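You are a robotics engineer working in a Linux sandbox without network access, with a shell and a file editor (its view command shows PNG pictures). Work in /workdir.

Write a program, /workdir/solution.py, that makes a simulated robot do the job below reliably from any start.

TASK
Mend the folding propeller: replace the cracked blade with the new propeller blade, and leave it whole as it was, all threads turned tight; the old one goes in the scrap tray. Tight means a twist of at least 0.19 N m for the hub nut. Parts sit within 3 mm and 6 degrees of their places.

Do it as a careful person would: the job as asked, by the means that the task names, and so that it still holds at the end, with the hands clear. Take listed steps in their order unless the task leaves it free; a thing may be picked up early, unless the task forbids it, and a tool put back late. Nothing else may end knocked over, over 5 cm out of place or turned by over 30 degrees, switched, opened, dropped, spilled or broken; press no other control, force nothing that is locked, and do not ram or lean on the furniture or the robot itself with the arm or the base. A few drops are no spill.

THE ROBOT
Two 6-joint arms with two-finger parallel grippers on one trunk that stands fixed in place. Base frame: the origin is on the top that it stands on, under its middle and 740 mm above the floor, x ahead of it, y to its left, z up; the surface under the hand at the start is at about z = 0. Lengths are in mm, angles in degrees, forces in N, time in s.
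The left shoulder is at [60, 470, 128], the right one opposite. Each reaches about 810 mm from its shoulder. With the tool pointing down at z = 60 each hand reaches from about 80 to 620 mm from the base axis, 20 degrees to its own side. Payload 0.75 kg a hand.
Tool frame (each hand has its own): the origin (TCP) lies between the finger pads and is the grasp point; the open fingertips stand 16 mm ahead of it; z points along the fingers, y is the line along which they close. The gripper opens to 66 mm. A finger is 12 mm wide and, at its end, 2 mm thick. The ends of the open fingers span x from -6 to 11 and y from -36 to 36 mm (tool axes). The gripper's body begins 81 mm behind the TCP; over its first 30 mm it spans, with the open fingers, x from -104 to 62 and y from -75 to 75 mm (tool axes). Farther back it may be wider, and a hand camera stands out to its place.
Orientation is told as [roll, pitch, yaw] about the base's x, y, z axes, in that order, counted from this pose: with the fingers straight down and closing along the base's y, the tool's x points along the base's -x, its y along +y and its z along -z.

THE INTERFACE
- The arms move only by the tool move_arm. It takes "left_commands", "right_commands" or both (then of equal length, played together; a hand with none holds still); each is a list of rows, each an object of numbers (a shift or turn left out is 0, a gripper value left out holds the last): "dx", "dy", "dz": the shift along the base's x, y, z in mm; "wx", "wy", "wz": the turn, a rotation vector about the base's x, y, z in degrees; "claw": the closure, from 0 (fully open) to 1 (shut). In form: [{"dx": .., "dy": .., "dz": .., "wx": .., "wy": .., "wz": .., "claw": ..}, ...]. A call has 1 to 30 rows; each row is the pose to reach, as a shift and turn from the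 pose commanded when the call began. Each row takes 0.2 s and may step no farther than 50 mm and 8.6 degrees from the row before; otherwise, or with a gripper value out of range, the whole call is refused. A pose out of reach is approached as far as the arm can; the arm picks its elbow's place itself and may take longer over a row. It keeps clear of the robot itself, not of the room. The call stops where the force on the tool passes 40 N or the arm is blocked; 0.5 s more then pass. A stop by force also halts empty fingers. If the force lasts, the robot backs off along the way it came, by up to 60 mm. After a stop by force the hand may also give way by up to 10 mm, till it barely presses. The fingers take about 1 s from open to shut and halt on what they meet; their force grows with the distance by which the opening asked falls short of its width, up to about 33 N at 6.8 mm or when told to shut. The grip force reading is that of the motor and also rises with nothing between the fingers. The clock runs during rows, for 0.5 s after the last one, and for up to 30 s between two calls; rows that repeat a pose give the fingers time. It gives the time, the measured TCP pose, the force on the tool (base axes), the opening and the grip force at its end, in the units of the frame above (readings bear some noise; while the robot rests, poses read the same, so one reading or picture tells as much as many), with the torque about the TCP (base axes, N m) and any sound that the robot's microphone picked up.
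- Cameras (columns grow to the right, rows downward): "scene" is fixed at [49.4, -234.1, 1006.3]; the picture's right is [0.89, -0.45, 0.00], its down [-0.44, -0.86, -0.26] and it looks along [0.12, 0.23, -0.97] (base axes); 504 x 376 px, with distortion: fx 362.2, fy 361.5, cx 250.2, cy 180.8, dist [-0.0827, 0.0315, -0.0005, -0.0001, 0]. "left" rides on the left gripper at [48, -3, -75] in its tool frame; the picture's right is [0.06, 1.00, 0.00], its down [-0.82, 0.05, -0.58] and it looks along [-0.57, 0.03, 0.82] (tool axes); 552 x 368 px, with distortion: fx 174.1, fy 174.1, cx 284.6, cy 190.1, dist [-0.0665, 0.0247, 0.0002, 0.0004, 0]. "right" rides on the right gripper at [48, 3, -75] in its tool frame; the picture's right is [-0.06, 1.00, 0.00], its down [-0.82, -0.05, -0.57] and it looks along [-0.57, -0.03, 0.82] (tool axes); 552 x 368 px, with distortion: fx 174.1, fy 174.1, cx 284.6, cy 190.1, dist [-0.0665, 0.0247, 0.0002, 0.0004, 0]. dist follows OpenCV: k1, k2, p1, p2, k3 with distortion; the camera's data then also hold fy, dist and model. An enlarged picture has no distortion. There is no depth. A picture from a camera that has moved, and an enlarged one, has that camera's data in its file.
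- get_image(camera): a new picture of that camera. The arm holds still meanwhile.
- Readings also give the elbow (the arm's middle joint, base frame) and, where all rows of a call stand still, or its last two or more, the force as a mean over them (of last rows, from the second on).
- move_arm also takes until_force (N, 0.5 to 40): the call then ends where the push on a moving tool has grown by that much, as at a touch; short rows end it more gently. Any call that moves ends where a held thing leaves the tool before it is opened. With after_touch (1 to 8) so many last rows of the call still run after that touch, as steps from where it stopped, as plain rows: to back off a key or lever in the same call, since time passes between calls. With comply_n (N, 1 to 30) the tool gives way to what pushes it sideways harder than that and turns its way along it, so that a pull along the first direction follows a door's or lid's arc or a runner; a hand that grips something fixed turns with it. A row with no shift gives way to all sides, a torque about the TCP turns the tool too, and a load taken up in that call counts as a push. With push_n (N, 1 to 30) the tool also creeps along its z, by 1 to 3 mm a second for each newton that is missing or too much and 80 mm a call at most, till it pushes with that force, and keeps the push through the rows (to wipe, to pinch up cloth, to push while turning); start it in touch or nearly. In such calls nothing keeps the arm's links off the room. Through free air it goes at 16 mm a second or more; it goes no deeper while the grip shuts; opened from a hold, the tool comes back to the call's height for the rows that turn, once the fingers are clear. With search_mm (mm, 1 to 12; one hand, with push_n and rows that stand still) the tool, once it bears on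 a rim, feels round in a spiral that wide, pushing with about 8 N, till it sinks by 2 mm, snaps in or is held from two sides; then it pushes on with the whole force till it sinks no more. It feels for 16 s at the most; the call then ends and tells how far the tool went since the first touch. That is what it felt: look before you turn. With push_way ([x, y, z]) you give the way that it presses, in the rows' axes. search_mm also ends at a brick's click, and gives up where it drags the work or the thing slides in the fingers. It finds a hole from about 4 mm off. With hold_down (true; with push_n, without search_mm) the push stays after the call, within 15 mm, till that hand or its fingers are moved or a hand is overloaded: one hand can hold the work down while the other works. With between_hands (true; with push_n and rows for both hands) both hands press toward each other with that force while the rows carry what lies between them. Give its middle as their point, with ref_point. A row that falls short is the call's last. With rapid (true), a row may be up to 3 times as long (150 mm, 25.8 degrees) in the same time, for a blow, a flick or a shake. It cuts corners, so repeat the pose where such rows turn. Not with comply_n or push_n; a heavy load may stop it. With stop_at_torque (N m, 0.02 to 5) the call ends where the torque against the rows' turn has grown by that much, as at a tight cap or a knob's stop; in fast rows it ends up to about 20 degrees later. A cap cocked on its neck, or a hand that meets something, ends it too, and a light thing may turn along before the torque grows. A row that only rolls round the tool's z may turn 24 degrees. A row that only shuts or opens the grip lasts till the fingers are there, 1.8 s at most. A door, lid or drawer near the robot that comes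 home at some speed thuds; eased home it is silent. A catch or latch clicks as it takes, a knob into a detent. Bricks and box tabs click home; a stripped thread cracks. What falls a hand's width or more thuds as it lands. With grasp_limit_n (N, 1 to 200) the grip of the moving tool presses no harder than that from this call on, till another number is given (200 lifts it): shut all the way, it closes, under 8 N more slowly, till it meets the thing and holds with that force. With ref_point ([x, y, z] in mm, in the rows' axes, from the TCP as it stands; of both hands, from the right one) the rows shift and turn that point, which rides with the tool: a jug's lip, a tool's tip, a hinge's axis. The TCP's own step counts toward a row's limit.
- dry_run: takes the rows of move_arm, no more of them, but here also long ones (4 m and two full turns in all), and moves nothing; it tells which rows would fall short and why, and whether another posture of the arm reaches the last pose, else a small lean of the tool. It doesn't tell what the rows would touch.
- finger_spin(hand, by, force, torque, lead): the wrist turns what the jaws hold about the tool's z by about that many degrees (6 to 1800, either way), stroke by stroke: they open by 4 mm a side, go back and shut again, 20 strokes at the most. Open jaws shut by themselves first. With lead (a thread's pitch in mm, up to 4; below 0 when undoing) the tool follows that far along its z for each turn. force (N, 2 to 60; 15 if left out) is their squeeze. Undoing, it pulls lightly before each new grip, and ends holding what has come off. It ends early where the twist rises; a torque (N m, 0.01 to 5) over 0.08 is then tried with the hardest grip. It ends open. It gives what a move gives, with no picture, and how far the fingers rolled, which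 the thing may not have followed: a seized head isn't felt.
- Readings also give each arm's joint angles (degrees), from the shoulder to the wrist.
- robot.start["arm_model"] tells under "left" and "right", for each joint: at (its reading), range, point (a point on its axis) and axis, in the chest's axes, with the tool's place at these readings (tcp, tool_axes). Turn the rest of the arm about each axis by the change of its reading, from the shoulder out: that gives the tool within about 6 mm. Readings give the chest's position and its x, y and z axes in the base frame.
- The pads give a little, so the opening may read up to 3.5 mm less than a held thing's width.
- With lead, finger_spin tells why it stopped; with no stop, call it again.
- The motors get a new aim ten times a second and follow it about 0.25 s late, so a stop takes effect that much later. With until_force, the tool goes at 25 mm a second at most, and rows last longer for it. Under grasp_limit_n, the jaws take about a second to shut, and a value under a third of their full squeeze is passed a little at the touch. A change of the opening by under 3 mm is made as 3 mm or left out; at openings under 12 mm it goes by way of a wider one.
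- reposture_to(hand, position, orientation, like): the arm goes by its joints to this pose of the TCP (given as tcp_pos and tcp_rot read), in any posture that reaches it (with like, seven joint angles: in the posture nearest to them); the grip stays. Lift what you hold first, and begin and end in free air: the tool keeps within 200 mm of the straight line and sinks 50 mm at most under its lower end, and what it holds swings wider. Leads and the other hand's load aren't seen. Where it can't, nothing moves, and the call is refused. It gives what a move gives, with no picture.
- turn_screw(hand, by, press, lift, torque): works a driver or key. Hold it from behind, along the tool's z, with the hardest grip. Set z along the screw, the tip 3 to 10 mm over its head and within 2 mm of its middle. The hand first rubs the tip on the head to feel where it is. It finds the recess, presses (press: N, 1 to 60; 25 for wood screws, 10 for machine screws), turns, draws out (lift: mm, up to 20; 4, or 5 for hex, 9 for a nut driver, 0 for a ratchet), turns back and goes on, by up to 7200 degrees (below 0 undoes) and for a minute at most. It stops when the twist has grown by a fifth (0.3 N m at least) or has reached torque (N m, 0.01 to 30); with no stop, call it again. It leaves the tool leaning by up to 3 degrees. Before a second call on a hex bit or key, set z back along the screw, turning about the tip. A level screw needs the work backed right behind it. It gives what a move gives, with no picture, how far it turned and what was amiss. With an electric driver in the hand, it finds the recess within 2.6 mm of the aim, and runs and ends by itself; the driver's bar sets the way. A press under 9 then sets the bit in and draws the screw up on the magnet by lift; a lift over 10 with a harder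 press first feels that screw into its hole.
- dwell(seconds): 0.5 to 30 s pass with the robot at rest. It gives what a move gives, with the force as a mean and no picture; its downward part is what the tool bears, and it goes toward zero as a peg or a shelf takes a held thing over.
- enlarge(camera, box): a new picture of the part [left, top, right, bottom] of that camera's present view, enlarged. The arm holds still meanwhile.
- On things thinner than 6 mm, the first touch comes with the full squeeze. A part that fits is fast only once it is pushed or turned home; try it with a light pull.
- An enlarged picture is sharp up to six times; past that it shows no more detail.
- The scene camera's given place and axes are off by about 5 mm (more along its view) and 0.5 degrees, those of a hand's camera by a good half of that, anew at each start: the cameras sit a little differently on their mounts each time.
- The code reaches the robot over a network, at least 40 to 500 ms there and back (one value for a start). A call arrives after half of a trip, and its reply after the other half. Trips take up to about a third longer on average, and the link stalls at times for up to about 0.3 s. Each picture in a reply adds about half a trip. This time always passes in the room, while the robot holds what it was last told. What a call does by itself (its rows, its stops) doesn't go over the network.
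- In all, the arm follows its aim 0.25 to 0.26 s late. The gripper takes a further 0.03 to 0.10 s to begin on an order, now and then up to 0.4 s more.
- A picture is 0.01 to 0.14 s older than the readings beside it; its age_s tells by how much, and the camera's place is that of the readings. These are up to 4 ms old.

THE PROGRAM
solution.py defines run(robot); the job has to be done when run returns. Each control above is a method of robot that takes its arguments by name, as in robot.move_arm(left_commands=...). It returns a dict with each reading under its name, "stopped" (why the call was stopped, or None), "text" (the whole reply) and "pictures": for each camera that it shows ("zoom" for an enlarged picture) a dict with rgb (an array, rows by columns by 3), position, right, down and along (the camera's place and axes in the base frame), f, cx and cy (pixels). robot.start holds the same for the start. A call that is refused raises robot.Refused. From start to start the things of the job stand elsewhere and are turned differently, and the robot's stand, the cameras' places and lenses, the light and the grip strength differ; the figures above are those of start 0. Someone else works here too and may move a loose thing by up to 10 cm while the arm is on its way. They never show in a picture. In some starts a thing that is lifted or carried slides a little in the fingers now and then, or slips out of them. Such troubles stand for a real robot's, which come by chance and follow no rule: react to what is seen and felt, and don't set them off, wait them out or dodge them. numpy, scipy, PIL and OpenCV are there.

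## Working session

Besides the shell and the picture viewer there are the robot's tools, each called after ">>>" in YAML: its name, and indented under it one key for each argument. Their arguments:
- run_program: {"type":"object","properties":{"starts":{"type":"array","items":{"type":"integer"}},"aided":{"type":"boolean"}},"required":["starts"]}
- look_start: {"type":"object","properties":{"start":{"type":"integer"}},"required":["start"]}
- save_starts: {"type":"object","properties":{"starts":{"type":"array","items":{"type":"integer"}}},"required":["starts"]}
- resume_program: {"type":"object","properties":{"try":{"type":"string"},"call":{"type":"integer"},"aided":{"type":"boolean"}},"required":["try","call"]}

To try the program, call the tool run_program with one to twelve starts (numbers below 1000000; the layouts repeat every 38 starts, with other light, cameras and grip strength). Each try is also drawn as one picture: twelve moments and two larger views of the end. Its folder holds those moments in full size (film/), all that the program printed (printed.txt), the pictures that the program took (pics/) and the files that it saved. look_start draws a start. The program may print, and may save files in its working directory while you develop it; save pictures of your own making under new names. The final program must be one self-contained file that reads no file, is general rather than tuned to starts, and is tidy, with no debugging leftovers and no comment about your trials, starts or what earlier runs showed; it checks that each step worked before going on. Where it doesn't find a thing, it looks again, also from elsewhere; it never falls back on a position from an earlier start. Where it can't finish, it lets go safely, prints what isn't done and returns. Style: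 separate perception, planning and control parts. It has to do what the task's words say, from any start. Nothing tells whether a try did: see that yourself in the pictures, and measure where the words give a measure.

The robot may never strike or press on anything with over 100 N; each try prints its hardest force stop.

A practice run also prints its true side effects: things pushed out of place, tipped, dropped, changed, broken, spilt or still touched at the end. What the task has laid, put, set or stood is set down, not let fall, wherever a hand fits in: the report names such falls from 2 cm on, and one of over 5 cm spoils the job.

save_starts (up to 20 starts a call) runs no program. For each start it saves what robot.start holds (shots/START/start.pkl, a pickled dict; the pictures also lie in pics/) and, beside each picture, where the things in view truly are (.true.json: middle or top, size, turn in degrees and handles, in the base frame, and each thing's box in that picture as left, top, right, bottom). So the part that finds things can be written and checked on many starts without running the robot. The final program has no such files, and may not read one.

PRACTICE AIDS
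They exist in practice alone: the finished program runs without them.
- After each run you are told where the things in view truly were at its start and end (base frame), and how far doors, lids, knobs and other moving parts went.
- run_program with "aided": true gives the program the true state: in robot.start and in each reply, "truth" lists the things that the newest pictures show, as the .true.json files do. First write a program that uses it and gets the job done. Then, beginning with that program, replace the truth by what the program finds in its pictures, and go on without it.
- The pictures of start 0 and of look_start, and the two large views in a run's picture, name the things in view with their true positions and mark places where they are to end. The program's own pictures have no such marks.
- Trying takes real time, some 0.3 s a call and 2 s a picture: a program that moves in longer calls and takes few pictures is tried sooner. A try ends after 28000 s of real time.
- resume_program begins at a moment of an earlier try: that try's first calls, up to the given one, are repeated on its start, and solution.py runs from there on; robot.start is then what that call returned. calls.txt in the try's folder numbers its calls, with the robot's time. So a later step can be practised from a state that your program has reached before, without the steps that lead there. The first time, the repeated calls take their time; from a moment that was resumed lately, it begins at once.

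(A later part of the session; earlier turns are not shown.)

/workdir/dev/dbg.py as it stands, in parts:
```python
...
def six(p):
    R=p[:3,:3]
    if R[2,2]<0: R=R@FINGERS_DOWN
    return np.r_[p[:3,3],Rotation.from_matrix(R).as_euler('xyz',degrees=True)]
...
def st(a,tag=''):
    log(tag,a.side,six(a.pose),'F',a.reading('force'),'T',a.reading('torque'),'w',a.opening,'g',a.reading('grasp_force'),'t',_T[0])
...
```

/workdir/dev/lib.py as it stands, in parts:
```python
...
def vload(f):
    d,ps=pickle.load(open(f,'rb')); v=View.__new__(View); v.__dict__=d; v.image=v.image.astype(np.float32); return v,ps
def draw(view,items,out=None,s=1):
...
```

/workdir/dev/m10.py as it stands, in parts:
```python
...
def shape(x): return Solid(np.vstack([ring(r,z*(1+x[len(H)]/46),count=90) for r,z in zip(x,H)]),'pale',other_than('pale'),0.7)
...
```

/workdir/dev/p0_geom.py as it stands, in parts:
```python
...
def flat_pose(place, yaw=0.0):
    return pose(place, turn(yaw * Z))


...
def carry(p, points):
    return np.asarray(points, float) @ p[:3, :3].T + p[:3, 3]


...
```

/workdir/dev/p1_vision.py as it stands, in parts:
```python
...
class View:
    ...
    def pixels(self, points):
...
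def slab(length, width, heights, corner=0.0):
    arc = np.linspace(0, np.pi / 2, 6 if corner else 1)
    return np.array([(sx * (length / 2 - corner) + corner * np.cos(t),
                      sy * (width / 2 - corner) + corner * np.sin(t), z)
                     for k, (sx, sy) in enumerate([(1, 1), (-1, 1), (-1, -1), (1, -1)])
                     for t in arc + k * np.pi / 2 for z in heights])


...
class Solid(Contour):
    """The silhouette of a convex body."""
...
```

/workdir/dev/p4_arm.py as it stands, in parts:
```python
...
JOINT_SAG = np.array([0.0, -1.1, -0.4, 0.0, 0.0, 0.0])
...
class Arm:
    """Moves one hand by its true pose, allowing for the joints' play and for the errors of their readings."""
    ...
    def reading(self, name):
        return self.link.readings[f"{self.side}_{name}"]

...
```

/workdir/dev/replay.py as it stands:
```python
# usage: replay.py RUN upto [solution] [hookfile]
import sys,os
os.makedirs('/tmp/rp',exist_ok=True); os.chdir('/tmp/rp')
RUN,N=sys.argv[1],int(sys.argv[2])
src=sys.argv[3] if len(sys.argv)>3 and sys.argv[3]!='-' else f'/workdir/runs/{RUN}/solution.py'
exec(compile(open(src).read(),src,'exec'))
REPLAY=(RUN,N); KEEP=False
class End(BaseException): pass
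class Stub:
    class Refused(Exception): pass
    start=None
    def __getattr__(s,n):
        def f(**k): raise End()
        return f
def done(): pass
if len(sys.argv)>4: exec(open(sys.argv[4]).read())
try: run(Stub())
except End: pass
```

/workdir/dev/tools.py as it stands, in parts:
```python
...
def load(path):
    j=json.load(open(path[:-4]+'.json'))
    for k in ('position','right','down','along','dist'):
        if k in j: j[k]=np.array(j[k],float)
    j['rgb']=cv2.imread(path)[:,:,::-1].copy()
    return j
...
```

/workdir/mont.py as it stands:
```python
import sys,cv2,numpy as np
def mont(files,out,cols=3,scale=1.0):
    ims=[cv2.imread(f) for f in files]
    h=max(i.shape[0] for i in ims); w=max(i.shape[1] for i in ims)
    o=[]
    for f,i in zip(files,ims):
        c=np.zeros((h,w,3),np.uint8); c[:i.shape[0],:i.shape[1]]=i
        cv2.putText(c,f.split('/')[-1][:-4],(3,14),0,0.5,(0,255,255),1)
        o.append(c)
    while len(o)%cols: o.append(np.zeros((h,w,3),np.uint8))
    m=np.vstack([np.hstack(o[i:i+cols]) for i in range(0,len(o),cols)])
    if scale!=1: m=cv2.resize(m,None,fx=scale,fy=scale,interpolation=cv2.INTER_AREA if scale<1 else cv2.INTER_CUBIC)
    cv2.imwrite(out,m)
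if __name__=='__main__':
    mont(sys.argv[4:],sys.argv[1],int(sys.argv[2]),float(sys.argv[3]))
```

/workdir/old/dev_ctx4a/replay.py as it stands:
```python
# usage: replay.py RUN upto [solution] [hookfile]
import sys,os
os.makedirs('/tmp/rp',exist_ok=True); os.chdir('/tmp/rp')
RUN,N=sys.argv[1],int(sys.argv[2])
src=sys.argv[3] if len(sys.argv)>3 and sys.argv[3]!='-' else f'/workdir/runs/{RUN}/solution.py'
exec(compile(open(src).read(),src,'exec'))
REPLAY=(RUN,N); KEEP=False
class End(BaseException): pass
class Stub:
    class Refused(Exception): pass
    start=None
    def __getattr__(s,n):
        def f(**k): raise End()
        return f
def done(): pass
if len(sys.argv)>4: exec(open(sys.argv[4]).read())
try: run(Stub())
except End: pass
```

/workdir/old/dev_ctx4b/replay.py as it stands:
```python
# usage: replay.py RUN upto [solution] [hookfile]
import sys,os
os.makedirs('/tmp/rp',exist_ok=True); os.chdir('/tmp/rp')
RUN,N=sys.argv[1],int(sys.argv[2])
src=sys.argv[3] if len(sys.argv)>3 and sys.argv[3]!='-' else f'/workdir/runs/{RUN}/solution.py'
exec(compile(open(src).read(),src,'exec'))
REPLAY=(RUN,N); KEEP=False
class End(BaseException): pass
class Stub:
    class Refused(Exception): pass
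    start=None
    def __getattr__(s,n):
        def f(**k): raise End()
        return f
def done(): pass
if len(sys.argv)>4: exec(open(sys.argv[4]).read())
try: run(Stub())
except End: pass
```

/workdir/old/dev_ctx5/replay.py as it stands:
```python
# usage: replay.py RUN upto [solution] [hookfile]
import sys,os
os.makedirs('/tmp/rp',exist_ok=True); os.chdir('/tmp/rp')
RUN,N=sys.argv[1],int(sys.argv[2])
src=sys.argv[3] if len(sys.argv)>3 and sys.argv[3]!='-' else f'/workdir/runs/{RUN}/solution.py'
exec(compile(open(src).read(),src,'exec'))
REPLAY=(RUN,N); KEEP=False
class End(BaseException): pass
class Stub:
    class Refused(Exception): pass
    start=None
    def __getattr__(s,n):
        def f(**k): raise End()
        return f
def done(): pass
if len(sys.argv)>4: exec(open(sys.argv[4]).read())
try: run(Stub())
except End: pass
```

```bash
cd /workdir; cat > /tmp/h.py <<'E'
_send=Arm.send
def send(s,aims,*a,**k):
    if _N[0]>=465:
        print(_N[0],'joints',s.joints,'rough',np.array(s.reading('joint angles')),'sag',s.sag,'err',s.joint_error,s.tool_error)
        print('    aim',six(s.aim),'first',six(aims[0]),'last',six(aims[-1]),'read',six(s.read_pose))
    return _send(s,aims,*a,**k)
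Arm.send=send
E
python3 dev/replay.py 027_start22 476 - /tmp/h.py 2>&1 | tail -24; grep -v truth runs/027_start31/log.txt | tail -22 | cut -c1-170
```

```text
Could not take the hub nut off: the right arm was stopped: stopped in row 14 (right hand): the force on the tool passed its limit at 54 N (the readings are from after the stop); the commanded pose is now the measured one.
Could not press the spinner on: the held thing left the tool.
Could not press the spinner on: the spinner is not where it was.
465 joints [108.31  11.51 112.44 -23.43  58.72  74.75] rough [108.3  11.5   0.  112.4 -23.4  58.7  74.7] sag [-5.61 -4.15  0.41 11.51 -1.4  28.2 ] err [-0.31 -0.2   0.02  1.35 -1.5   1.01] [-0.03 -0.18 -0.23  0.04  0.    0.01]
    aim [  14.04 -100.43   80.22    5.97   -9.23    5.21] first [  12.36 -103.84   75.66    8.49  -10.73    5.48] last [  12.1  -101.16   74.05   14.86  -13.07    5.33] read [   9.7 -101.7   54.8  -10.   -17.3   47.8]
466 joints [111.28   9.05 119.56 -34.49  50.27  86.61] rough [111.3   9.    0.  119.6 -34.5  50.3  86.6] sag [-5.61 -5.07  0.41 13.11 -3.63 25.45] err [-0.31 -0.2   0.02  1.35 -1.5   1.01] [-0.03 -0.18 -0.23  0.04  0.    0.01]
    aim [  12.1  -101.16   74.05   14.86  -13.07    5.33] first [  6.05 -93.8   81.93  17.54 -11.49   7.27] last [  6.05 -93.8   81.93  17.54 -11.49   7.27] read [  10.1 -102.    49.2   -6.   -26.    48.2]
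467 joints [111.36   7.65 119.86 -34.73  47.5   85.89] rough [111.3   7.6   0.  119.9 -34.7  47.4  85.8] sag [-5.94 -5.07  0.41 15.07 -3.63 22.74] err [-0.31 -0.2   0.02  1.35 -1.5   1.01] [-0.03 -0.18 -0.23  0.04  0.    0.01]
    aim [  6.05 -93.8   81.93  17.54 -11.49   7.27] first [  4.78 -95.06  68.06  14.24 -10.74   8.6 ] last [  4.78 -95.06  68.06  14.24 -10.74   8.6 ] read [  3.4 -94.7  56.7  -2.6 -26.8  48.8]
468 joints [110.81   7.92 119.81 -31.86  47.38  81.89] rough [110.8   7.9   0.  119.9 -31.9  47.4  81.9] sag [-6.03 -5.03  0.35 15.07 -3.36 23.  ] err [-0.31 -0.2   0.02  1.35 -1.5   1.01] [-0.03 -0.18 -0.23  0.04  0.    0.01]
    aim [  4.78 -95.06  68.06  14.24 -10.74   8.6 ] first [  5.26 -98.12  59.66  14.   -10.82   8.51] last [  6.22 -99.43  50.64  13.57 -11.22   7.87] read [  1.8 -98.4  52.   -3.4 -24.5  50.5]
469 joints [110.85   9.97 120.38 -33.64  45.77  85.11] rough [110.8   9.9   0.  120.5 -33.6  45.7  85.1] sag [-6.03 -5.03  0.35 15.07 -3.36 23.  ] err [-0.31 -0.2   0.02  1.35 -1.5   1.01] [-0.03 -0.18 -0.23  0.04  0.    0.01]
    aim [  6.22 -99.43  50.64  13.57 -11.22   7.87] first [  5.19 -94.76  67.81  16.52 -11.14   8.12] last [  5.19 -94.76  67.81  16.52 -11.14   8.12] read [  3.1 -97.8  38.   -3.6 -24.8  49.5]
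470 joints [110.79   9.34 120.53 -34.41  45.21  85.09] rough [110.8   9.3   0.  120.5 -34.4  45.3  85.1] sag [-6.03 -5.03  0.35 15.15 -3.36 23.  ] err [-0.31 -0.2   0.02  1.35 -1.5   1.01] [-0.03 -0.18 -0.23  0.04  0.    0.01]
    aim [  5.19 -94.76  67.81  16.52 -11.14   8.12] first [  4.54 -96.31  67.21  16.12 -10.79   7.94] last [  4.54 -96.31  67.21  16.12 -10.79   7.94] read [  3.4 -95.1  42.2  -2.9 -25.6  49.9]
471 joints [110.93   9.31 120.56 -34.27  45.32  85.2 ] rough [110.9   9.3   0.  120.6 -34.2  45.3  85.2] sag [-6.03 -5.03  0.35 15.6  -3.36 22.86] err [-0.31 -0.2   0.02  1.35 -1.5   1.01] [-0.03 -0.18 -0.23  0.04  0.    0.01]
    aim [  4.54 -96.31  67.21  16.12 -10.79   7.94] first [  4.96 -96.37  60.98  15.5  -10.96   7.83] last [  4.96 -96.37  60.98  15.5  -10.96   7.83] read [  2.6 -95.9  42.1  -2.9 -25.5  49.8]
472 joints [110.99   9.28 120.61 -34.26  45.32  85.43] rough [111.    9.2   0.  120.7 -34.2  45.3  85.4] sag [-6.03 -5.03  0.35 15.6  -3.36 22.86] err [-0.31 -0.2   0.02  1.35 -1.5   1.01] [-0.03 -0.18 -0.23  0.04  0.    0.01]
    aim [  4.96 -96.37  60.98  15.5  -10.96   7.83] first [  4.96 -96.37  60.98  15.5  -10.96   7.83] last [  4.96 -96.37  60.98  15.5  -10.96   7.83] read [  2.3 -96.2  42.1  -2.8 -25.5  49.6]
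Could not press the spinner on: the spinner is not in the fingers.
475 joints [105.26   6.15 121.04 -18.81  42.13 107.91] rough [105.2   6.1   0.  121.1 -18.7  42.1 107.9] sag [-6.03 -5.03  0.35 15.6  -3.36 22.86] err [-0.31 -0.2   0.02  1.35 -1.5   1.01] [-0.03 -0.18 -0.23  0.04  0.    0.01]
    aim [  3.97 -97.67  60.39  15.36 -10.85   7.66] first [  3.97 -97.67  60.39  15.36 -10.85   7.66] last [  3.97 -97.67  60.39  15.36 -10.85   7.66] read [   4.  -100.2   48.1   13.3  -11.4    8.8]
476 joints [105.22   6.15 121.04 -18.48  42.13 108.08] rough [105.2   6.1   0.  121.1 -18.5  42.1 108.1] sag [-6.03 -5.03  0.35 15.6  -3.36 22.86] err [-0.31 -0.2   0.02  1.35 -1.5   1.01] [-0.03 -0.18 -0.23  0.04  0.    0.01]
    aim [  3.97 -97.67  60.39  15.36 -10.85   7.66] first [ -31.08 -105.97   87.12   16.98    2.87   -0.81] last [ -38.95 -115.36  169.31   16.98    4.85    2.71] read [   3.6 -100.5   47.9   13.3  -11.1    8.4]
#120    fit [655.59 317.61  -0.16   0.02  -0.03  -0.  ] 0.42 76
#120    fit [329.83 253.97   0.26   0.04  -0.09   0.  ] 0.41 75
#120    fit [ 360.68 -149.87    0.34   -0.06   -0.03    0.  ] 0.34 63
#123 find hub nut [0.56, 0.55, 0.4, 0.39, 0.38, 0.36, 0.32, 0.32, 0.32]
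#123    fit [530.67 292.01  47.64   2.59  14.2   -0.31] 0.20 29
#123    fit [518.98 275.79  16.6   -5.11  -1.7    0.05] 0.25 39
#123 TROUBLE the hub nut is not where it was 196.40
#128 find hub nut [0.56, 0.52, 0.41, 0.41, 0.38, 0.33, 0.32, 0.32, 0.32]
#128    fit [538.09 295.96  50.57   0.57  -0.48   0.  ] 0.23 31
#128    fit [525.55 283.47  22.14   1.09 -13.59  -0.02] 0.24 35
#128 REFUSED move_arm row 7 steps farther than a row can; nothing moved
#128 TROUBLE move_arm was refused: row 7 steps farther than a row can; nothing moved 200.50
#130 REFUSED move_arm row 7 steps farther than a row can; nothing moved
#130 TROUBLE move_arm was refused: row 7 steps farther than a row can; nothing moved 203.10
#132 REFUSED move_arm row 7 steps farther than a row can; nothing moved
#132 TROUBLE move_arm was refused: row 7 steps farther than a row can; nothing moved 205.20
#134 REFUSED move_arm row 6 steps farther than a row can; nothing moved
#134 TROUBLE move_arm was refused: row 6 steps farther than a row can; nothing moved 207.30
#136 REFUSED move_arm row 6 steps farther than a row can; nothing moved
#136 TROUBLE move_arm was refused: row 6 steps farther than a row can; nothing moved 209.50
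#138 REFUSED move_arm row 6 steps farther than a row can; nothing moved
#138 TROUBLE move_arm was refused: row 6 steps farther than a row can; nothing moved 211.60
```

```bash
cd /workdir; cat > /tmp/a.py <<'E'
import pickle,glob,collections,re
C=collections.Counter(); ex={}
for D in sorted(glob.glob('/workdir/runs/02[67]*')):
    R=pickle.load(open(D+'/rec.pkl','rb'))
    for n,(name,kw,r) in enumerate(R):
        for l in r['text'].split('\n'):
            k=re.sub(r'-?[\d.]+','#',l)[:70]
            if name!='start' and not l.startswith(('left_','right_','chest','time')): C[name,k]+=1; ex.setdefault((name,k),[]).append((D[-11:],n,l[:260]))
for k,c in C.most_common(60): print(c,k[0],ex[k][0] if c>12 else [e[:2] for e in ex[k]]+[ex[k][0][2]])
print([k for k in r if k!='text'])
E
python3 /tmp/a.py | cut -c1-420
```

```text
4859 move_arm ('026_start18', 2, "left joints allow a turn about the tool's z of: [210.0, -140.0]")
1852 get_image ('026_start18', 8, 'taken')
1494 enlarge ('026_start18', 14, '2.65 times; it has an f, cx and cy of its own')
845 move_arm ('026_start18', 4, "right joints allow a turn about the tool's z of: [170.0, -170.0]")
489 move_arm ('027_start22', 114, 'stops so far: 1, the hardest at 54 N')
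61 reposture_to ('027_start22', 115, 'stops so far: 1, the hardest at 54 N')
22 move_arm ('026_start18', 32, 'heard: pop')
16 move_arm ('026_start18', 458, 'heard: snap')
13 move_arm ('027_start30', 64, 'stops so far: 1')
7 move_arm [('027_start21', 39), ('027_start22', 433), ('027_start23', 96), ('027_start24', 308), ('027_start25', 123), ('027_start31', 100), ('027_start31', 101), 'heard: thud']
6 move_arm [('027_start25', 166), ('027_start25', 189), ('027_start25', 212), ('027_start30', 84), ('027_start30', 102), ('027_start30', 124), 'stopped in row 1 (left hand): the force on the tool passed its limit at 50 N (the readings are from after the stop); the commanded pose is now the measured one']
3 move_arm [('027_start22', 114), ('027_start27', 171), ('027_start27', 196), 'stopped in row 14 (right hand): the force on the tool passed its limit at 54 N (the readings are from after the stop); the commanded pose is now the measured one']
3 move_arm [('027_start24', 250), ('027_start29', 118), ('027_start32', 138), 'stopped in row 5 (left hand): the held thing left the tool; the commanded pose is now the measured one']
3 reposture_to [('027_start30', 65), ('027_start30', 66), ('027_start30', 69), 'stops so far: 1']
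1 move_arm [('027_start22', 451), "right hand out of reach, approached as far as the arm can: row 3 (row 3: the arm would meet the robot's body; short by 3.0 mm and 7.0 degrees)"]
1 move_arm [('027_start30', 64), 'stopped in row 6 (left hand): the arm was blocked (hand on something outside); the commanded pose is now the measured one']
['stopped', 'time', 'left_tcp_pos', 'left_tcp_rot', 'left_force', 'left_mean force', 'left_torque', 'left_gripper_width', 'left_grasp_force', 'left_joint angles', 'left_elbow', 'right_tcp_pos', 'right_tcp_rot', 'right_force', 'right_mean force', 'right_torque', 'right_gripper_width', 'right_grasp_force', 'right_joint angles', 'right_elbow', "left joints allow a turn about the tool's z of", 'chest position', 'chest ax
```

```bash
cd /workdir; for r in 22 25 27 29 30; do echo "=== $r"; grep -A200 "DROP" runs/027_start$r/log.txt | grep -v "truth \(parts\|field\|scrap\|blade rest\|copper\|leaflet\)" | grep "DROP\|TROUBLE\|truth\|close\|shut\|grip\|on stand" | awk '/TROUBLE/{c++} c<4' | head -34 | cut -c1-150; done
```

```text
=== 22
#93 DROP ('hub nut', 1, 'lift', 1) [218.14 -48.95  92.06   0.22   0.49  89.66]
#96 TROUBLE the held thing left the tool 174.40
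#96    truth propeller blade [167.0, 231.0, 28.0] -15.00 0
#96    truth propeller blade [215.0, 53.0, 49.0] 90.00 0
#96    truth clamp bar [215.0, -50.0, 58.0] -90.00 0
#96    truth hub nut [215.0, -50.0, 77.0] -109.00 0
#96    truth spinner [125.0, -50.0, 23.0] -90.00 0
#96    truth cracked blade [215.0, -153.0, 49.0] -90.00 0
#105 grip hub nut right [ 1.   0.  19.5  0.   0.   0. ] [218.73 -48.96  70.19   0.     0.    89.67] 15.00
#115 TROUBLE the right arm was stopped: stopped in row 14 (right hand): the force on the tool passed its limit at 54 N (the readings are from after th
#115    truth propeller blade [167.0, 231.0, 28.0] -15.00 0
#115    truth propeller blade [215.0, 53.0, 49.0] 90.00 0
#115    truth clamp bar [215.0, -50.0, 58.0] -90.00 0
#115    truth hub nut [215.0, -50.0, 77.0] -108.00 0
#115    truth spinner [125.0, -50.0, 23.0] -90.00 0
#115    truth cracked blade [215.0, -153.0, 49.0] -90.00 0
#119 grip hub nut right [ 1.   0.  19.5  0.   0.   0. ] [218.73 -48.96  69.54   0.     0.    89.67] 15.00
#133 shut on hub nut right [218.96 -48.01  89.76   0.03  -0.36  90.16] F [-4.1, -8.7, -0.1] T [0.19, 0.02, -0.05] w 24.20 g 33.00 t 225.40
#136    truth hub nut [216.0, -49.0, 101.0] -107.00 0
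#139    truth hub nut [304.0, -111.0, 32.0] -108.00 0
#144 grip clamp bar right [ 3.  0. 18.  0.  0.  0.] [218.73 -48.96  53.     0.     0.    89.67] 15.00
#156 shut on clamp bar right [218.42 -45.72  70.31   0.3   -0.17  90.2 ] F [-1.1, 0.5, -0.1] T [0.11, -0.18, 0.03] w 23.20 g 33.30 t 257.10
#159    truth clamp bar [215.0, -50.0, 97.0] -90.00 0
#162    truth clamp bar [125.0, -150.0, 30.0] -90.00 1
#169 grip cracked blade right [  13.5   -0.    17.5    0.     0.  -180. ] [218.58 -74.96  45.     0.     0.   -90.33] 1.00
#179 shut on cracked blade right [218.78 -88.25  61.5   -0.1   -0.09  90.  ] F [0.0, -1.1, -0.1] T [0.08, 0.05, 0.03] w 17.50 g 33.00 t 295.50
#182    truth cracked blade [215.0, -153.0, 73.0] -90.00 0
#187    truth cracked blade [294.0, -368.0, 32.0] -152.00 1
#197    truth propeller blade [167.0, 231.0, 28.0] -15.00 0
#197    truth propeller blade [215.0, 53.0, 49.0] 90.00 0
#197    truth cracked blade [293.0, -369.0, 8.0] -151.00 0
#200    truth propeller blade [167.0, 231.0, 28.0] -15.00 0
#200    truth propeller blade [215.0, 53.0, 49.0] 90.00 0
#200    truth cracked blade [293.0, -369.0, 8.0] -151.00 0
=== 25
#122 DROP ('clamp bar', 1, 'carry', 0.5) [282.82  87.35 117.67   0.17  -0.07 -90.63]
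#125 TROUBLE the held thing left the tool 223.30
#125    truth propeller blade [163.0, 308.0, 28.0] 24.00 0
#125    truth propeller blade [215.0, 103.0, 49.0] 90.00 0
#125    truth clamp bar [269.0, 72.0, 5.0] -93.00 0
#125    truth hub nut [127.0, 98.0, 8.0] 43.00 0
#125    truth spinner [124.0, 20.0, 23.0] -90.00 0
#125    truth cracked blade [215.0, -103.0, 49.0] -90.00 0
#131    truth clamp bar [269.0, 72.0, 5.0] -93.00 0
#131 grip clamp bar left [ 3.  0. 18.  0.  0.  0.] [269.19  92.19  17.08  -1.    19.26 -92.86] 25.00
#134    truth clamp bar [269.0, 72.0, 5.0] -93.00 0
#138 close clamp bar [270.46  86.93  11.3    5.94  18.63 -91.61] [ 0.2  -0.66 -1.91 -0.68 -3.74 -0.68] 0.73 298 [0.12 0.06 0.32 0.5  0.83 0.27]
#146 shut on clamp bar left [257.65  75.19  26.38   4.66  18.96 -94.4 ] F [2.3, -2.2, 8.8] T [0.15, -0.06, -0.01] w 0.00 g 16.70 t 249.40
#146 TROUBLE the clamp bar is not in the fingers 249.40
#146    truth propeller blade [163.0, 308.0, 28.0] 24.00 0
#146    truth propeller blade [215.0, 103.0, 49.0] 90.00 0
#146    truth clamp bar [269.0, 71.0, 5.0] -91.00 3
#146    truth hub nut [127.0, 98.0, 8.0] 43.00 0
#146    truth spinner [124.0, 20.0, 23.0] -90.00 0
#146    truth cracked blade [215.0, -103.0, 49.0] -90.00 0
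#153    truth clamp bar [272.0, 72.0, 5.0] -89.00 0
#153 grip clamp bar left [ 3.  0. 18.  0.  0.  0.] [272.72  88.12  -3.04  -6.66   1.11 -89.44] 25.00
#156    truth clamp bar [272.0, 72.0, 5.0] -89.00 0
#160 close clamp bar [271.88  88.27   0.43  -0.68   0.66 -89.65] [ 0.22  0.12 -0.5  -1.77 -0.62  0.03] 0.92 375 [0.11 0.05 0.18 0.38 0.8  0.07]
#167 TROUBLE the left arm was stopped: stopped in row 1 (left hand): the force on the tool passed its limit at 50 N (the readings are from after the s
#167    truth propeller blade [163.0, 308.0, 28.0] 24.00 0
#167    truth propeller blade [190.0, 98.0, 54.0] 109.00 6
#167    truth clamp bar [272.0, 72.0, 5.0] -89.00 0
#167    truth hub nut [127.0, 98.0, 8.0] 43.00 0
#167    truth spinner [124.0, 20.0, 23.0] -90.00 0
#167    truth cracked blade [215.0, -103.0, 49.0] -90.00 0
#174    truth clamp bar [272.0, 72.0, 5.0] -89.00 0
#174 grip clamp bar left [ 3.  0. 18.  0.  0.  0.] [271.29  93.38  24.2    3.18  23.91 -87.96] 25.00
#177    truth clamp bar [272.0, 72.0, 5.0] -89.00 0
=== 27
#146 DROP ('cracked blade', 1, 'carry', 0.5) [196.44 -75.53 117.65   0.18   0.28 -50.78]
#149 TROUBLE the held thing left the tool 229.00
#149    truth propeller blade [277.0, 382.0, 28.0] 5.00 0
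#149    truth propeller blade [215.0, 153.0, 49.0] 90.00 0
#149    truth clamp bar [302.0, 170.0, 5.0] -90.00 0
#149    truth hub nut [127.0, 131.0, 8.0] 34.00 0
#149    truth spinner [127.0, 52.0, 23.0] -89.00 0
#149    truth cracked blade [254.0, -139.0, 30.0] -44.00 23
#158    truth propeller blade [277.0, 382.0, 28.0] 5.00 0
#158    truth propeller blade [215.0, 153.0, 49.0] 90.00 0
#158    truth cracked blade [254.0, -139.0, 30.0] -44.00 23
#158 grip cracked blade right [20.5  0.  17.5  0.   0.   0. ] [199.58 -95.72  47.63 -12.27  17.38 -44.08] 20.00
#161    truth propeller blade [277.0, 382.0, 28.0] 5.00 0
#161    truth propeller blade [215.0, 153.0, 49.0] 90.00 0
#161    truth cracked blade [254.0, -139.0, 30.0] -44.00 23
#165 close cracked blade [199.4  -93.84  50.37 -15.58  18.2  -44.5 ] [ 0.46 -0.53 -1.76 -1.52  0.54  0.49] 0.94 354 [0.05 0.04 0.21 0.26 0.26 0.15]
#172 TROUBLE the right arm was stopped: stopped in row 1 (right hand): the force on the tool passed its limit at 40 N (the readings are from after the
#172    truth propeller blade [277.0, 382.0, 28.0] 5.00 0
#172    truth propeller blade [215.0, 153.0, 49.0] 90.00 0
#172    truth clamp bar [302.0, 170.0, 5.0] -90.00 0
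#172    truth hub nut [127.0, 131.0, 8.0] 34.00 0
#172    truth spinner [127.0, 52.0, 23.0] -89.00 0
#172    truth cracked blade [254.0, -139.0, 30.0] -44.00 23
#182    truth propeller blade [277.0, 382.0, 28.0] 5.00 0
#182    truth propeller blade [215.0, 153.0, 49.0] 90.00 0
#182    truth cracked blade [254.0, -139.0, 30.0] -44.00 23
#182 grip cracked blade right [20.5  0.  17.5  0.   0.   0. ] [199.51 -95.17  45.79 -11.3   16.76 -44.22] 20.00
#185    truth propeller blade [277.0, 382.0, 28.0] 5.00 0
#185    truth propeller blade [215.0, 153.0, 49.0] 90.00 0
#185    truth cracked blade [254.0, -139.0, 30.0] -44.00 23
#189 close cracked blade [199.61 -94.01  50.66 -15.49  18.19 -44.53] [ 0.5  -0.47 -1.15 -1.03  0.14  0.16] 0.94 349 [0.05 0.03 0.17 0.23 0.24 0.13]
#197 TROUBLE the right arm was stopped: stopped in row 1 (right hand): the force on the tool passed its limit at 43 N (the readings are from after the
#197    truth propeller blade [277.0, 382.0, 28.0] 5.00 0
#197    truth propeller blade [215.0, 153.0, 49.0] 90.00 0
=== 29
#165 DROP ('cracked blade', 1, 'carry', 0.2) [158.71  20.52 108.8    0.13  -0.12 -89.55]
#168 TROUBLE the held thing left the tool 260.20
#168    truth propeller blade [146.0, 313.0, 28.0] 16.00 0
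#168    truth propeller blade [165.0, 153.0, 49.0] 90.00 0
#168    truth clamp bar [253.0, 192.0, 5.0] 89.00 0
#168    truth hub nut [75.0, 148.0, 8.0] -58.00 0
#168    truth spinner [317.0, 117.0, 23.0] -107.00 0
#168    truth cracked blade [167.0, -52.0, 54.0] -96.00 7
#182    truth propeller blade [146.0, 313.0, 28.0] 16.00 0
#182    truth propeller blade [165.0, 153.0, 49.0] 90.00 0
#182    truth cracked blade [167.0, -52.0, 54.0] -96.00 7
#182 grip cracked blade right [  13.5   -0.    17.5    0.     0.  -180. ] [166.98  18.92  57.76   5.12   6.67 -96.33] 16.00
#186    truth propeller blade [146.0, 313.0, 28.0] 16.00 0
#186    truth propeller blade [165.0, 153.0, 49.0] 90.00 0
#186    truth cracked blade [167.0, -52.0, 54.0] -96.00 7
#190 close cracked blade [167.35  18.73  59.03   4.15   7.36 -96.1 ] [-1.07  0.41 -0.33 -0.81 -1.81  0.08] 0.71 213 [0.11 0.26 0.36 0.54 0.82 0.21]
#196 shut on cracked blade right [164.55   3.35  74.57  -4.2   -7.51  83.91] F [0.7, 1.2, 0.0] T [-0.11, -0.02, 0.02] w 17.60 g 32.80 t 309.20
#199    truth cracked blade [167.0, -52.0, 71.0] -96.00 8
#204    truth cracked blade [250.0, -277.0, 35.0] -25.00 3
#214    truth propeller blade [146.0, 313.0, 28.0] 16.00 0
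#214    truth propeller blade [165.0, 153.0, 49.0] 90.00 0
#214    truth cracked blade [250.0, -277.0, 8.0] -26.00 0
#217    truth propeller blade [146.0, 313.0, 28.0] 16.00 0
#217    truth propeller blade [165.0, 153.0, 49.0] 90.00 0
#217    truth cracked blade [250.0, -277.0, 8.0] -26.00 0
#217 grip new blade left [20.5  0.  17.5  0.   0.   0. ] [ 70.22 287.85  22.62  -0.36  -2.08  16.66] 20.00
#220    truth propeller blade [146.0, 313.0, 28.0] 16.00 0
#220    truth propeller blade [165.0, 153.0, 49.0] 90.00 0
#220    truth cracked blade [250.0, -277.0, 8.0] -26.00 0
#224 close new blade [ 67.71 287.18  26.7    0.33   0.5   15.56] [-0.05  0.82 -0.48  0.13  0.09 -0.24] 0.91 338 [0.04 0.05 0.33 0.43 0.22 0.05]
#231 shut on new blade left [ 87.96 291.8   43.06  -0.17   0.65  15.76] F [1.8, -8.3, -0.3] T [0.38, 0.14, 0.03] w 17.20 g 33.10 t 366.40
#261 grip clamp bar left [ 3.  0. 18.  0.  0.  0.] [246.74 185.    -2.26   0.    -0.09 -90.81] 0.00
#264    truth clamp bar [253.0, 192.0, 5.0] 89.00 0
#268 close clamp bar [249.17 185.03  -1.74   1.78   0.95 -91.06] [ 0.01 -1.05 -0.54 -0.07 -1.11 -0.01] 0.90 367 [0.1  0.06 0.2  0.4  0.74 0.08]
=== 30
#38 DROP ('spinner', 1, 'carry', 0.25) [198.72  28.02 109.15   0.2   -0.01 -89.87]
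#41 TROUBLE the held thing left the tool 56.60
#41    truth propeller blade [135.0, 251.0, 28.0] -5.00 0
#41    truth propeller blade [165.0, 103.0, 49.0] 90.00 0
#41    truth clamp bar [165.0, 0.0, 57.0] -90.00 0
#41    truth hub nut [165.0, 0.0, 69.0] -90.00 0
#41    truth spinner [254.0, 29.0, 17.0] 89.00 114
#41    truth cracked blade [165.0, -103.0, 49.0] -90.00 0
#47    truth spinner [254.0, 29.0, 17.0] 89.00 114
#47 grip spinner left [ 2.5  0.  26.   0.   0.   0. ] [238.26  44.51  50.81  -0.03  -1.39   0.05] 21.00
#50    truth spinner [254.0, 29.0, 17.0] 89.00 114
#50 grip spinner left [ 2.5  0.  26.   0.   0.   0. ] [248.66  27.22  49.2   -0.26 -16.05 -46.05] 18.00
#53    truth spinner [254.0, 29.0, 17.0] 89.00 114
#53 grip spinner left [ 2.5  0.  26.   0.   0.   0. ] [263.27  36.03   4.2   21.92  11.52 -86.31] 15.00
#56    truth spinner [254.0, 29.0, 17.0] 89.00 114
#60 close spinner [264.61  37.72   4.25  24.82  17.8  -79.4 ] [ 1.37  0.34 -1.37  3.93 -3.    0.31] 0.48 175 [0.11 0.11 0.28 1.14 0.98 2.62]
#65 TROUBLE the left arm was stopped: stopped in row 6 (left hand): the arm was blocked (hand on something outside); the commanded pose is now the mea
#65    truth propeller blade [135.0, 251.0, 28.0] -5.00 0
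#65    truth propeller blade [165.0, 103.0, 49.0] 90.00 0
#65    truth clamp bar [165.0, 0.0, 57.0] -90.00 0
#65    truth spinner [254.0, 29.0, 17.0] 89.00 114
#65    truth cracked blade [165.0, -103.0, 49.0] -90.00 0
#72    truth spinner [254.0, 29.0, 17.0] 89.00 114
#72 grip spinner left [ 2.5  0.  26.   0.   0.   0. ] [260.98  36.13   5.46   8.51  16.86 -90.24] 15.00
#75    truth spinner [254.0, 29.0, 17.0] 89.00 114
#79 close spinner [263.44  38.53   4.7   19.04  26.02 -84.02] [ 1.97  1.35 -2.5   5.3  -4.67 -0.96] 0.48 175 [0.12 0.12 0.28 0.83 1.21 2.46]
#85 TROUBLE the left arm was stopped: stopped in row 1 (left hand): the force on the tool passed its limit at 47 N (the readings are from after the st
#85    truth propeller blade [135.0, 251.0, 28.0] -5.00 0
#85    truth propeller blade [165.0, 103.0, 49.0] 90.00 0
#85    truth clamp bar [165.0, 0.0, 57.0] -90.00 0
#85    truth spinner [254.0, 29.0, 17.0] 89.00 114
#85    truth cracked blade [165.0, -103.0, 49.0] -90.00 0
#92    truth spinner [254.0, 29.0, 17.0] 89.00 114
#92 grip spinner left [ 2.5  0.  26.   0.   0.   0. ] [261.27  36.36   3.85   8.86  15.79 -90.12] 15.00
```

```bash
cd /workdir; grep -h "truth hub nut" runs/027_start27/log.txt | tail -2;  grep -h "truth spinner" runs/027_start2[129]/log.txt | awk '{print $NF}' | sort | uniq -c; grep -h "DROP" -A14 runs/027_start{21,22,23,24,29,31,32}/log.txt | grep "DROP\|truth \(spinner\|hub nut\)" | cut -c1-110; ls runs/027_start27/v*find.png | tail -9 | tr '\n' ' '; ls runs/027_start25/v1[3-6]*.png runs/027_start30/v0[4-6]*png runs/027_start27/v1[56]*png| tr '\n' ' '
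```

```text
#465    truth hub nut [165.0, 62.0, 9.0] 42.00 14
#465    truth hub nut [165.0, 62.0, 9.0] 42.00 14
     23 0
      4 1
      1 113
     21 114
      1 118
      1 136
#38 DROP ('spinner', 1, 'carry', 0.5) [229.57  63.19 109.78   0.05  -0.45 -89.3 ]
#41    truth hub nut [165.0, 0.0, 69.0] -90.00 0
#41    truth spinner [258.0, 91.0, 23.0] -90.00 0
#207 DROP ('new blade', 1, 'carry', 0.2) [129.75 287.18 115.73  -0.71  -0.08  19.23]
#210    truth hub nut [73.0, 139.0, 8.0] -42.00 0
#210    truth spinner [254.0, 82.0, 23.0] -90.00 0
#93 DROP ('hub nut', 1, 'lift', 1) [218.14 -48.95  92.06   0.22   0.49  89.66]
#96    truth hub nut [215.0, -50.0, 77.0] -109.00 0
#96    truth spinner [125.0, -50.0, 23.0] -90.00 0
#432 DROP ('spinner', 2, 'carry', 0.5) [129.54 -49.31 109.35   0.13   1.45  89.68]
#435    truth hub nut [215.0, -50.0, 69.0] -140.00 0
#435    truth spinner [14.0, -91.0, 17.0] -62.00 114
#95 DROP ('hub nut', 1, 'carry', 0.5) [103.47  79.48 117.63  -0.1   -0.2  -90.41]
#98    truth hub nut [100.0, 91.0, 8.0] 21.00 0
#98    truth spinner [253.0, 79.0, 23.0] -90.00 0
#204 DROP ('new blade', 1, 'carry', 0.6) [153.6   88.02 112.36   0.2    0.07 -32.28]
#207    truth hub nut [78.0, 125.0, 8.0] -70.00 0
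#207    truth spinner [254.0, 79.0, 23.0] -89.00 0
#120 DROP ('clamp bar', 1, 'lift', 1) [210.02  45.7   94.44  -0.15   0.14 -91.03]
#123    truth hub nut [303.0, 110.0, 8.0] 30.00 0
#123    truth spinner [125.0, 50.0, 23.0] -90.00 0
#307 DROP ('hub nut', 2, 'carry', 0.5) [287.34  96.23 115.43  -0.54   0.38 -90.99]
#310    truth hub nut [291.0, 103.0, 8.0] 4.00 0
#310    truth spinner [125.0, 50.0, 23.0] -90.00 0
#165 DROP ('cracked blade', 1, 'carry', 0.2) [158.71  20.52 108.8    0.13  -0.12 -89.55]
#168    truth hub nut [75.0, 148.0, 8.0] -58.00 0
#168    truth spinner [317.0, 117.0, 23.0] -107.00 0
#426 DROP ('spinner', 2, 'carry', 0.85) [189.58  59.09 109.01   0.15  -0.16 -89.7 ]
#429    truth hub nut [165.0, 50.0, 69.0] -104.00 0
#429    truth spinner [363.0, 86.0, 17.0] -60.00 114
#99 DROP ('hub nut', 1, 'carry', 0.25) [190.98  87.31 116.42   0.15  -0.29 -89.54]
#102    truth hub nut [-806.0, 881.0, -732.0] 46.00 180
#102    truth spinner [126.0, 51.0, 23.0] -90.00 0
#114 DROP ('clamp bar', 1, 'carry', 0.25) [179.3  127.01 118.13  -0.08  -0.28 -89.76]
#117    truth hub nut [306.0, 101.0, 8.0] 35.00 0
#117    truth spinner [127.0, 100.0, 23.0] -89.00 0
#437 DROP ('spinner', 2, 'carry', 0.3) [122.68  55.32  74.74  -0.7   -1.02 -44.93]
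#440    truth hub nut [215.0, 100.0, 69.0] -10.00 0
#440    truth spinner [42.0, -73.0, 23.0] -116.00 0
runs/027_start27/v438_find.png runs/027_start27/v440_find.png runs/027_start27/v443_find.png runs/027_start27/v446_find.png runs/027_start27/v452_find.png runs/027_start27/v454_find.png runs/027_start27/v457_find.png runs/027_start27/v462_find.png runs/027_start27/v465_find.png runs/027_start25/v131_find.png runs/027_start25/v134_find.png runs/027_start25/v138_close.png runs/027_start25/v153_find.png runs/027_start25/v156_find.png runs/027_start25/v160_close.png runs/027_start27/v155_tray.png runs/027_start27/v158_find.png runs/027_start27/v161_find.png runs/027_start27/v165_close.png runs/027_start30/v047_find.png runs/027_start30/v050_find.png runs/027_start30/v053_find.png runs/027_start30/v056_find.png runs/027_start30/v060_close.png 
```

```bash
cd /workdir; python3 mont.py /tmp/m.png 3 1 runs/027_start27/v438_find.png runs/027_start27/v446_find.png runs/027_start27/v161_find.png runs/027_start25/v131_find.png runs/027_start25/v134_find.png runs/027_start25/v138_close.png runs/027_start30/v047_find.png runs/027_start30/v056_find.png runs/027_start30/v060_close.png; grep -A40 "DROP ('hub nut" runs/027_start27/log.txt | grep -v truth | head -24 | cut -c1-140
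```

```text
#414 DROP ('hub nut', 2, 'carry', 0.85) [202.41  56.26 113.52  -0.3    0.51 -90.19]
#417 TROUBLE the held thing left the tool 588.80
#423 bearing [-0.22 -0.45 -0.04  0.   -0.19  0.05] 0.89 736 [0.07 0.15 0.27 0.16 0.12 0.05]
#425 bearing [-0.82  0.24 -0.44 -0.09 -0.29  0.04] 0.86 1052 [0.05 0.1  0.13 0.14 0.07 0.04]
#425 seat hub nut (np.float64(62.0), np.float64(68.0), np.float64(74.0), np.float64(80.0)) [ 0.04 -0.01 79.93  0.01  0.05  0.  ] 0.04 14
#428 find hub nut [0.66, 0.64, 0.61, 0.61, 0.6, 0.6, 0.6, 0.59, 0.57]
#428    fit [197.21  85.28  55.46  -0.7   -8.24  -0.06] 0.25 46
#428    fit [232.14  82.85  30.43  -4.01  21.09  -0.02] 0.28 52
#428    fit [238.42  80.11  10.66  -3.86  10.32  -0.02] 0.28 51
#428    fit [224.4   86.95  57.87  -2.2   32.89   0.05] 0.33 60
#430 find hub nut [0.53, 0.53, 0.51]
#430    fit [459.45 388.37  -2.15   0.26   0.2    0.  ] 0.47 86
#430    fit [460.72 411.56  -1.99   0.32   0.27  -0.  ] 0.47 86
#430    fit [97.32 24.22  0.03 -0.07 -0.07  0.  ] 0.68 47
#433 find hub nut [0.51, 0.5, 0.48, 0.47, 0.47, 0.43, 0.42, 0.4, 0.38]
#433    fit [526.94 286.33  53.89  -0.15  -2.25   0.  ] 0.26 47
#433    fit [543.34 260.8   23.99   0.48  -3.93   0.  ] 0.29 53
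#433    fit [419.96 309.39  53.53  -0.34  -5.58  -0.02] 0.36 66
#433    fit [407.6  282.88  18.09  -5.49   2.31   0.02] 0.38 69
#433 TROUBLE the hub nut is not where it was 610.40
```

View /tmp/m.png

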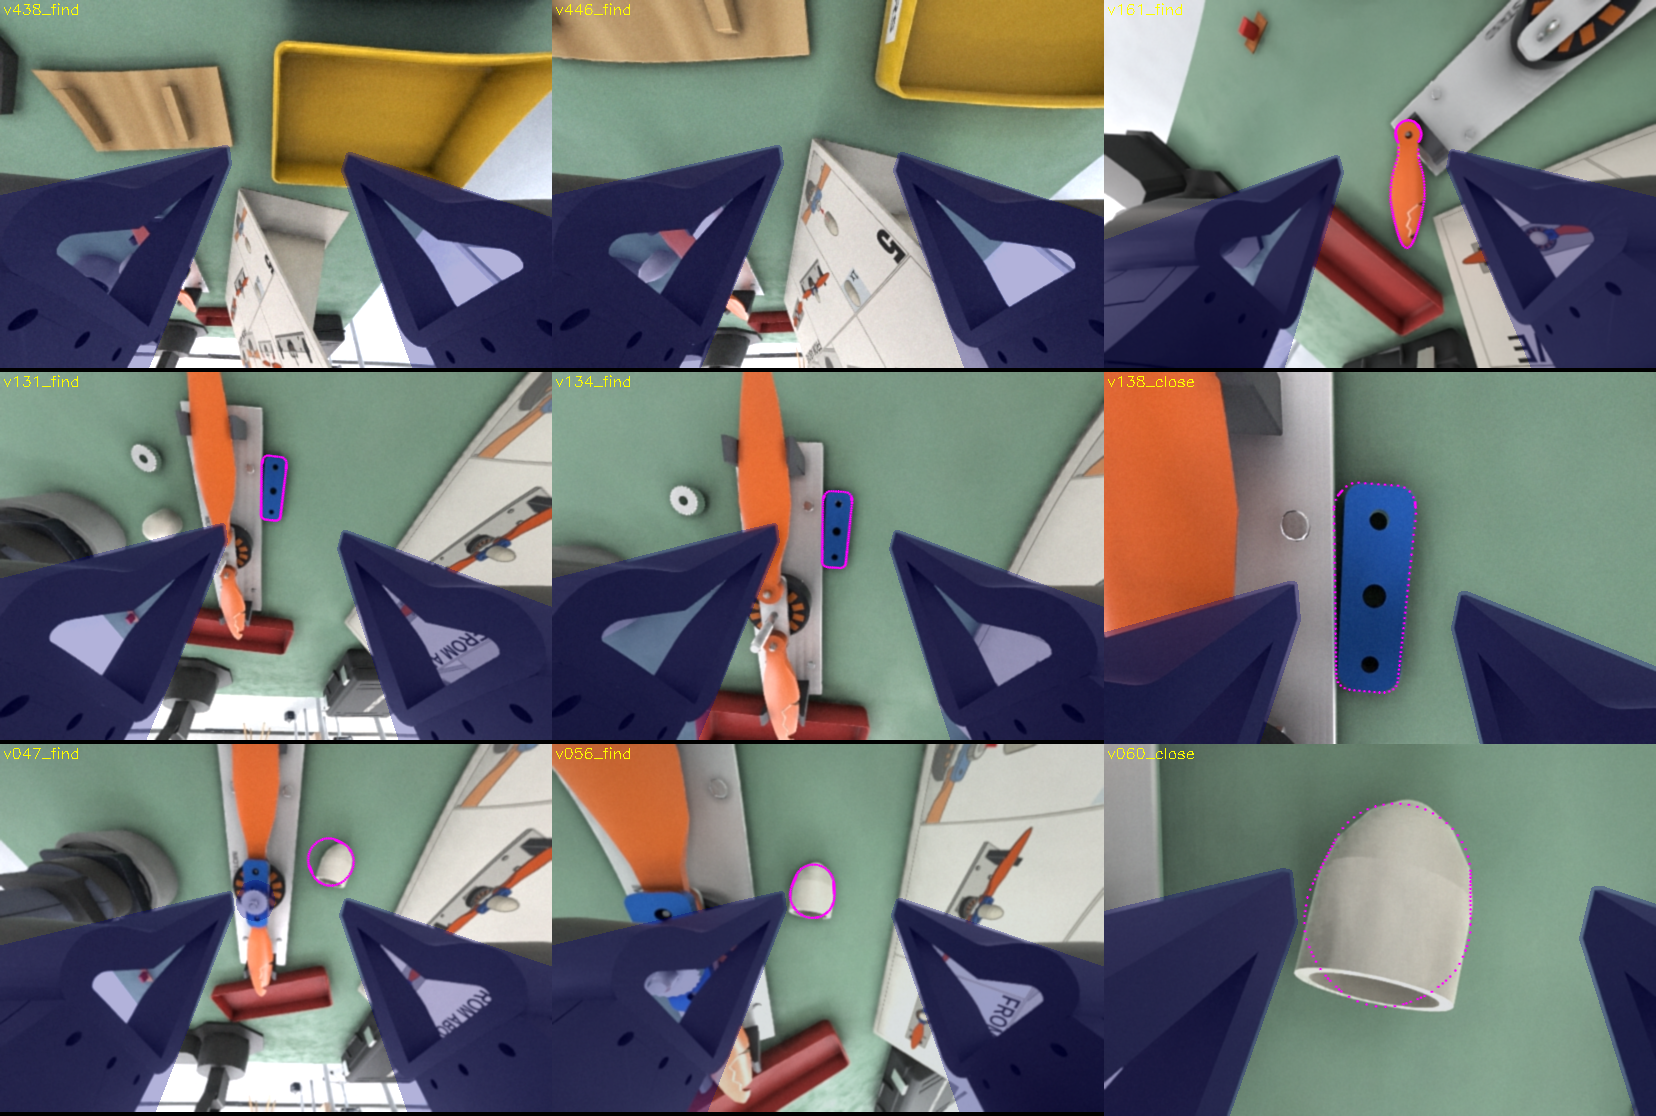

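```bash
cd /workdir; cat > /tmp/a.py <<'E'
exec(open('/workdir/dev/lib.py').read())
ims=[]
for f in ['runs/027_start25/v014_bearing.pkl','runs/027_start25/v020_bearing.pkl']+sorted(glob.glob('runs/027_start21/v2[0-3]*_bearing.pkl'))[:1]+sorted(glob.glob('runs/027_start26/v2[0-3]*_bearing.pkl'))[:1]:
    if not os.path.exists(f): print('no',f); continue
    v,ps=vload(f); st=ps[0]
    it=[([Solid(slab(56,20,(6.6,54)),'dark','pale',1.0)],st@flat_pose((0,s*132,0))) for s in(1,-1)]
    im=draw(v,it,s=3)
    for s in (1,-1):
        c=v.pixels(carry(st,[[0,s*132,30]]))[0]*3
        x,y=int(np.clip(c[0]-200,0,im.shape[1]-400)),int(np.clip(c[1]-170,0,im.shape[0]-340)); ims.append(im[y:y+340,x:x+400])
while len(ims)%4: ims.append(ims[0]*0)
cv2.imwrite('/tmp/m.png',np.vstack([np.hstack(ims[i:i+4]) for i in range(0,len(ims),4)]))
E
ls runs/027_start25/v0[12]*bearing.pkl; python3 /tmp/a.py
```

```text
runs/027_start25/v014_bearing.pkl
runs/027_start25/v020_bearing.pkl
runs/027_start25/v025_bearing.pkl
runs/027_start25/v028_bearing.pkl
```

View /tmp/m.png

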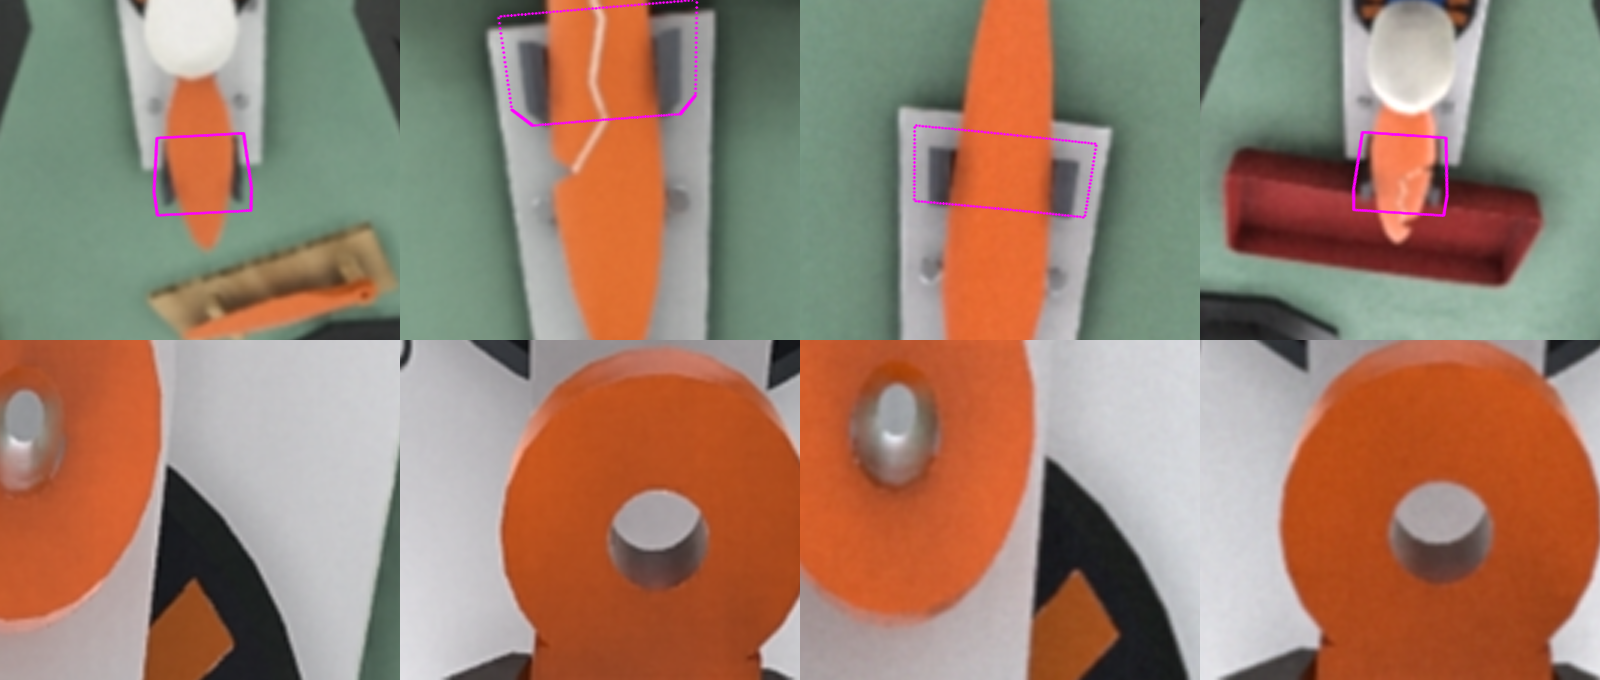

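```bash
cd /workdir; cat > /tmp/h.py <<'E'
_play=Arm.play; S=[]
def play(s,*a,**k):
    _play(s,*a,**k); S.append(s.sag-JOINT_SAG)
Arm.play=play
import atexit; atexit.register(lambda: print(RUN,np.min(S,0),np.max(S,0)))
E
for r in 026_start41 026_start63 027_start21 027_start26; do python3 dev/replay.py $r 2000 - /tmp/h.py 2>&1 | tail -1 & 
if (( $(jobs -r | wc -l) >= 2 )); then wait -n; fi; done; wait
```

```text
026_start63 [-0.25 -0.45 -0.82 -0.17 -0.24 -0.32] [0.08 0.18 0.34 0.26 0.44 0.05]
026_start41 [-0.26 -0.46 -0.46 -0.14 -0.33 -0.39] [0.27 0.33 0.17 0.14 0.11 0.04]
027_start26 [-0.25 -0.41 -0.24 -0.22 -0.43 -0.16] [0.14 0.08 0.47 0.12 0.25 0.16]
027_start21 [-0.51 -0.45 -0.5  -0.06 -0.35 -0.25] [0.28 0.35 0.4  0.27 0.33 0.23]
```

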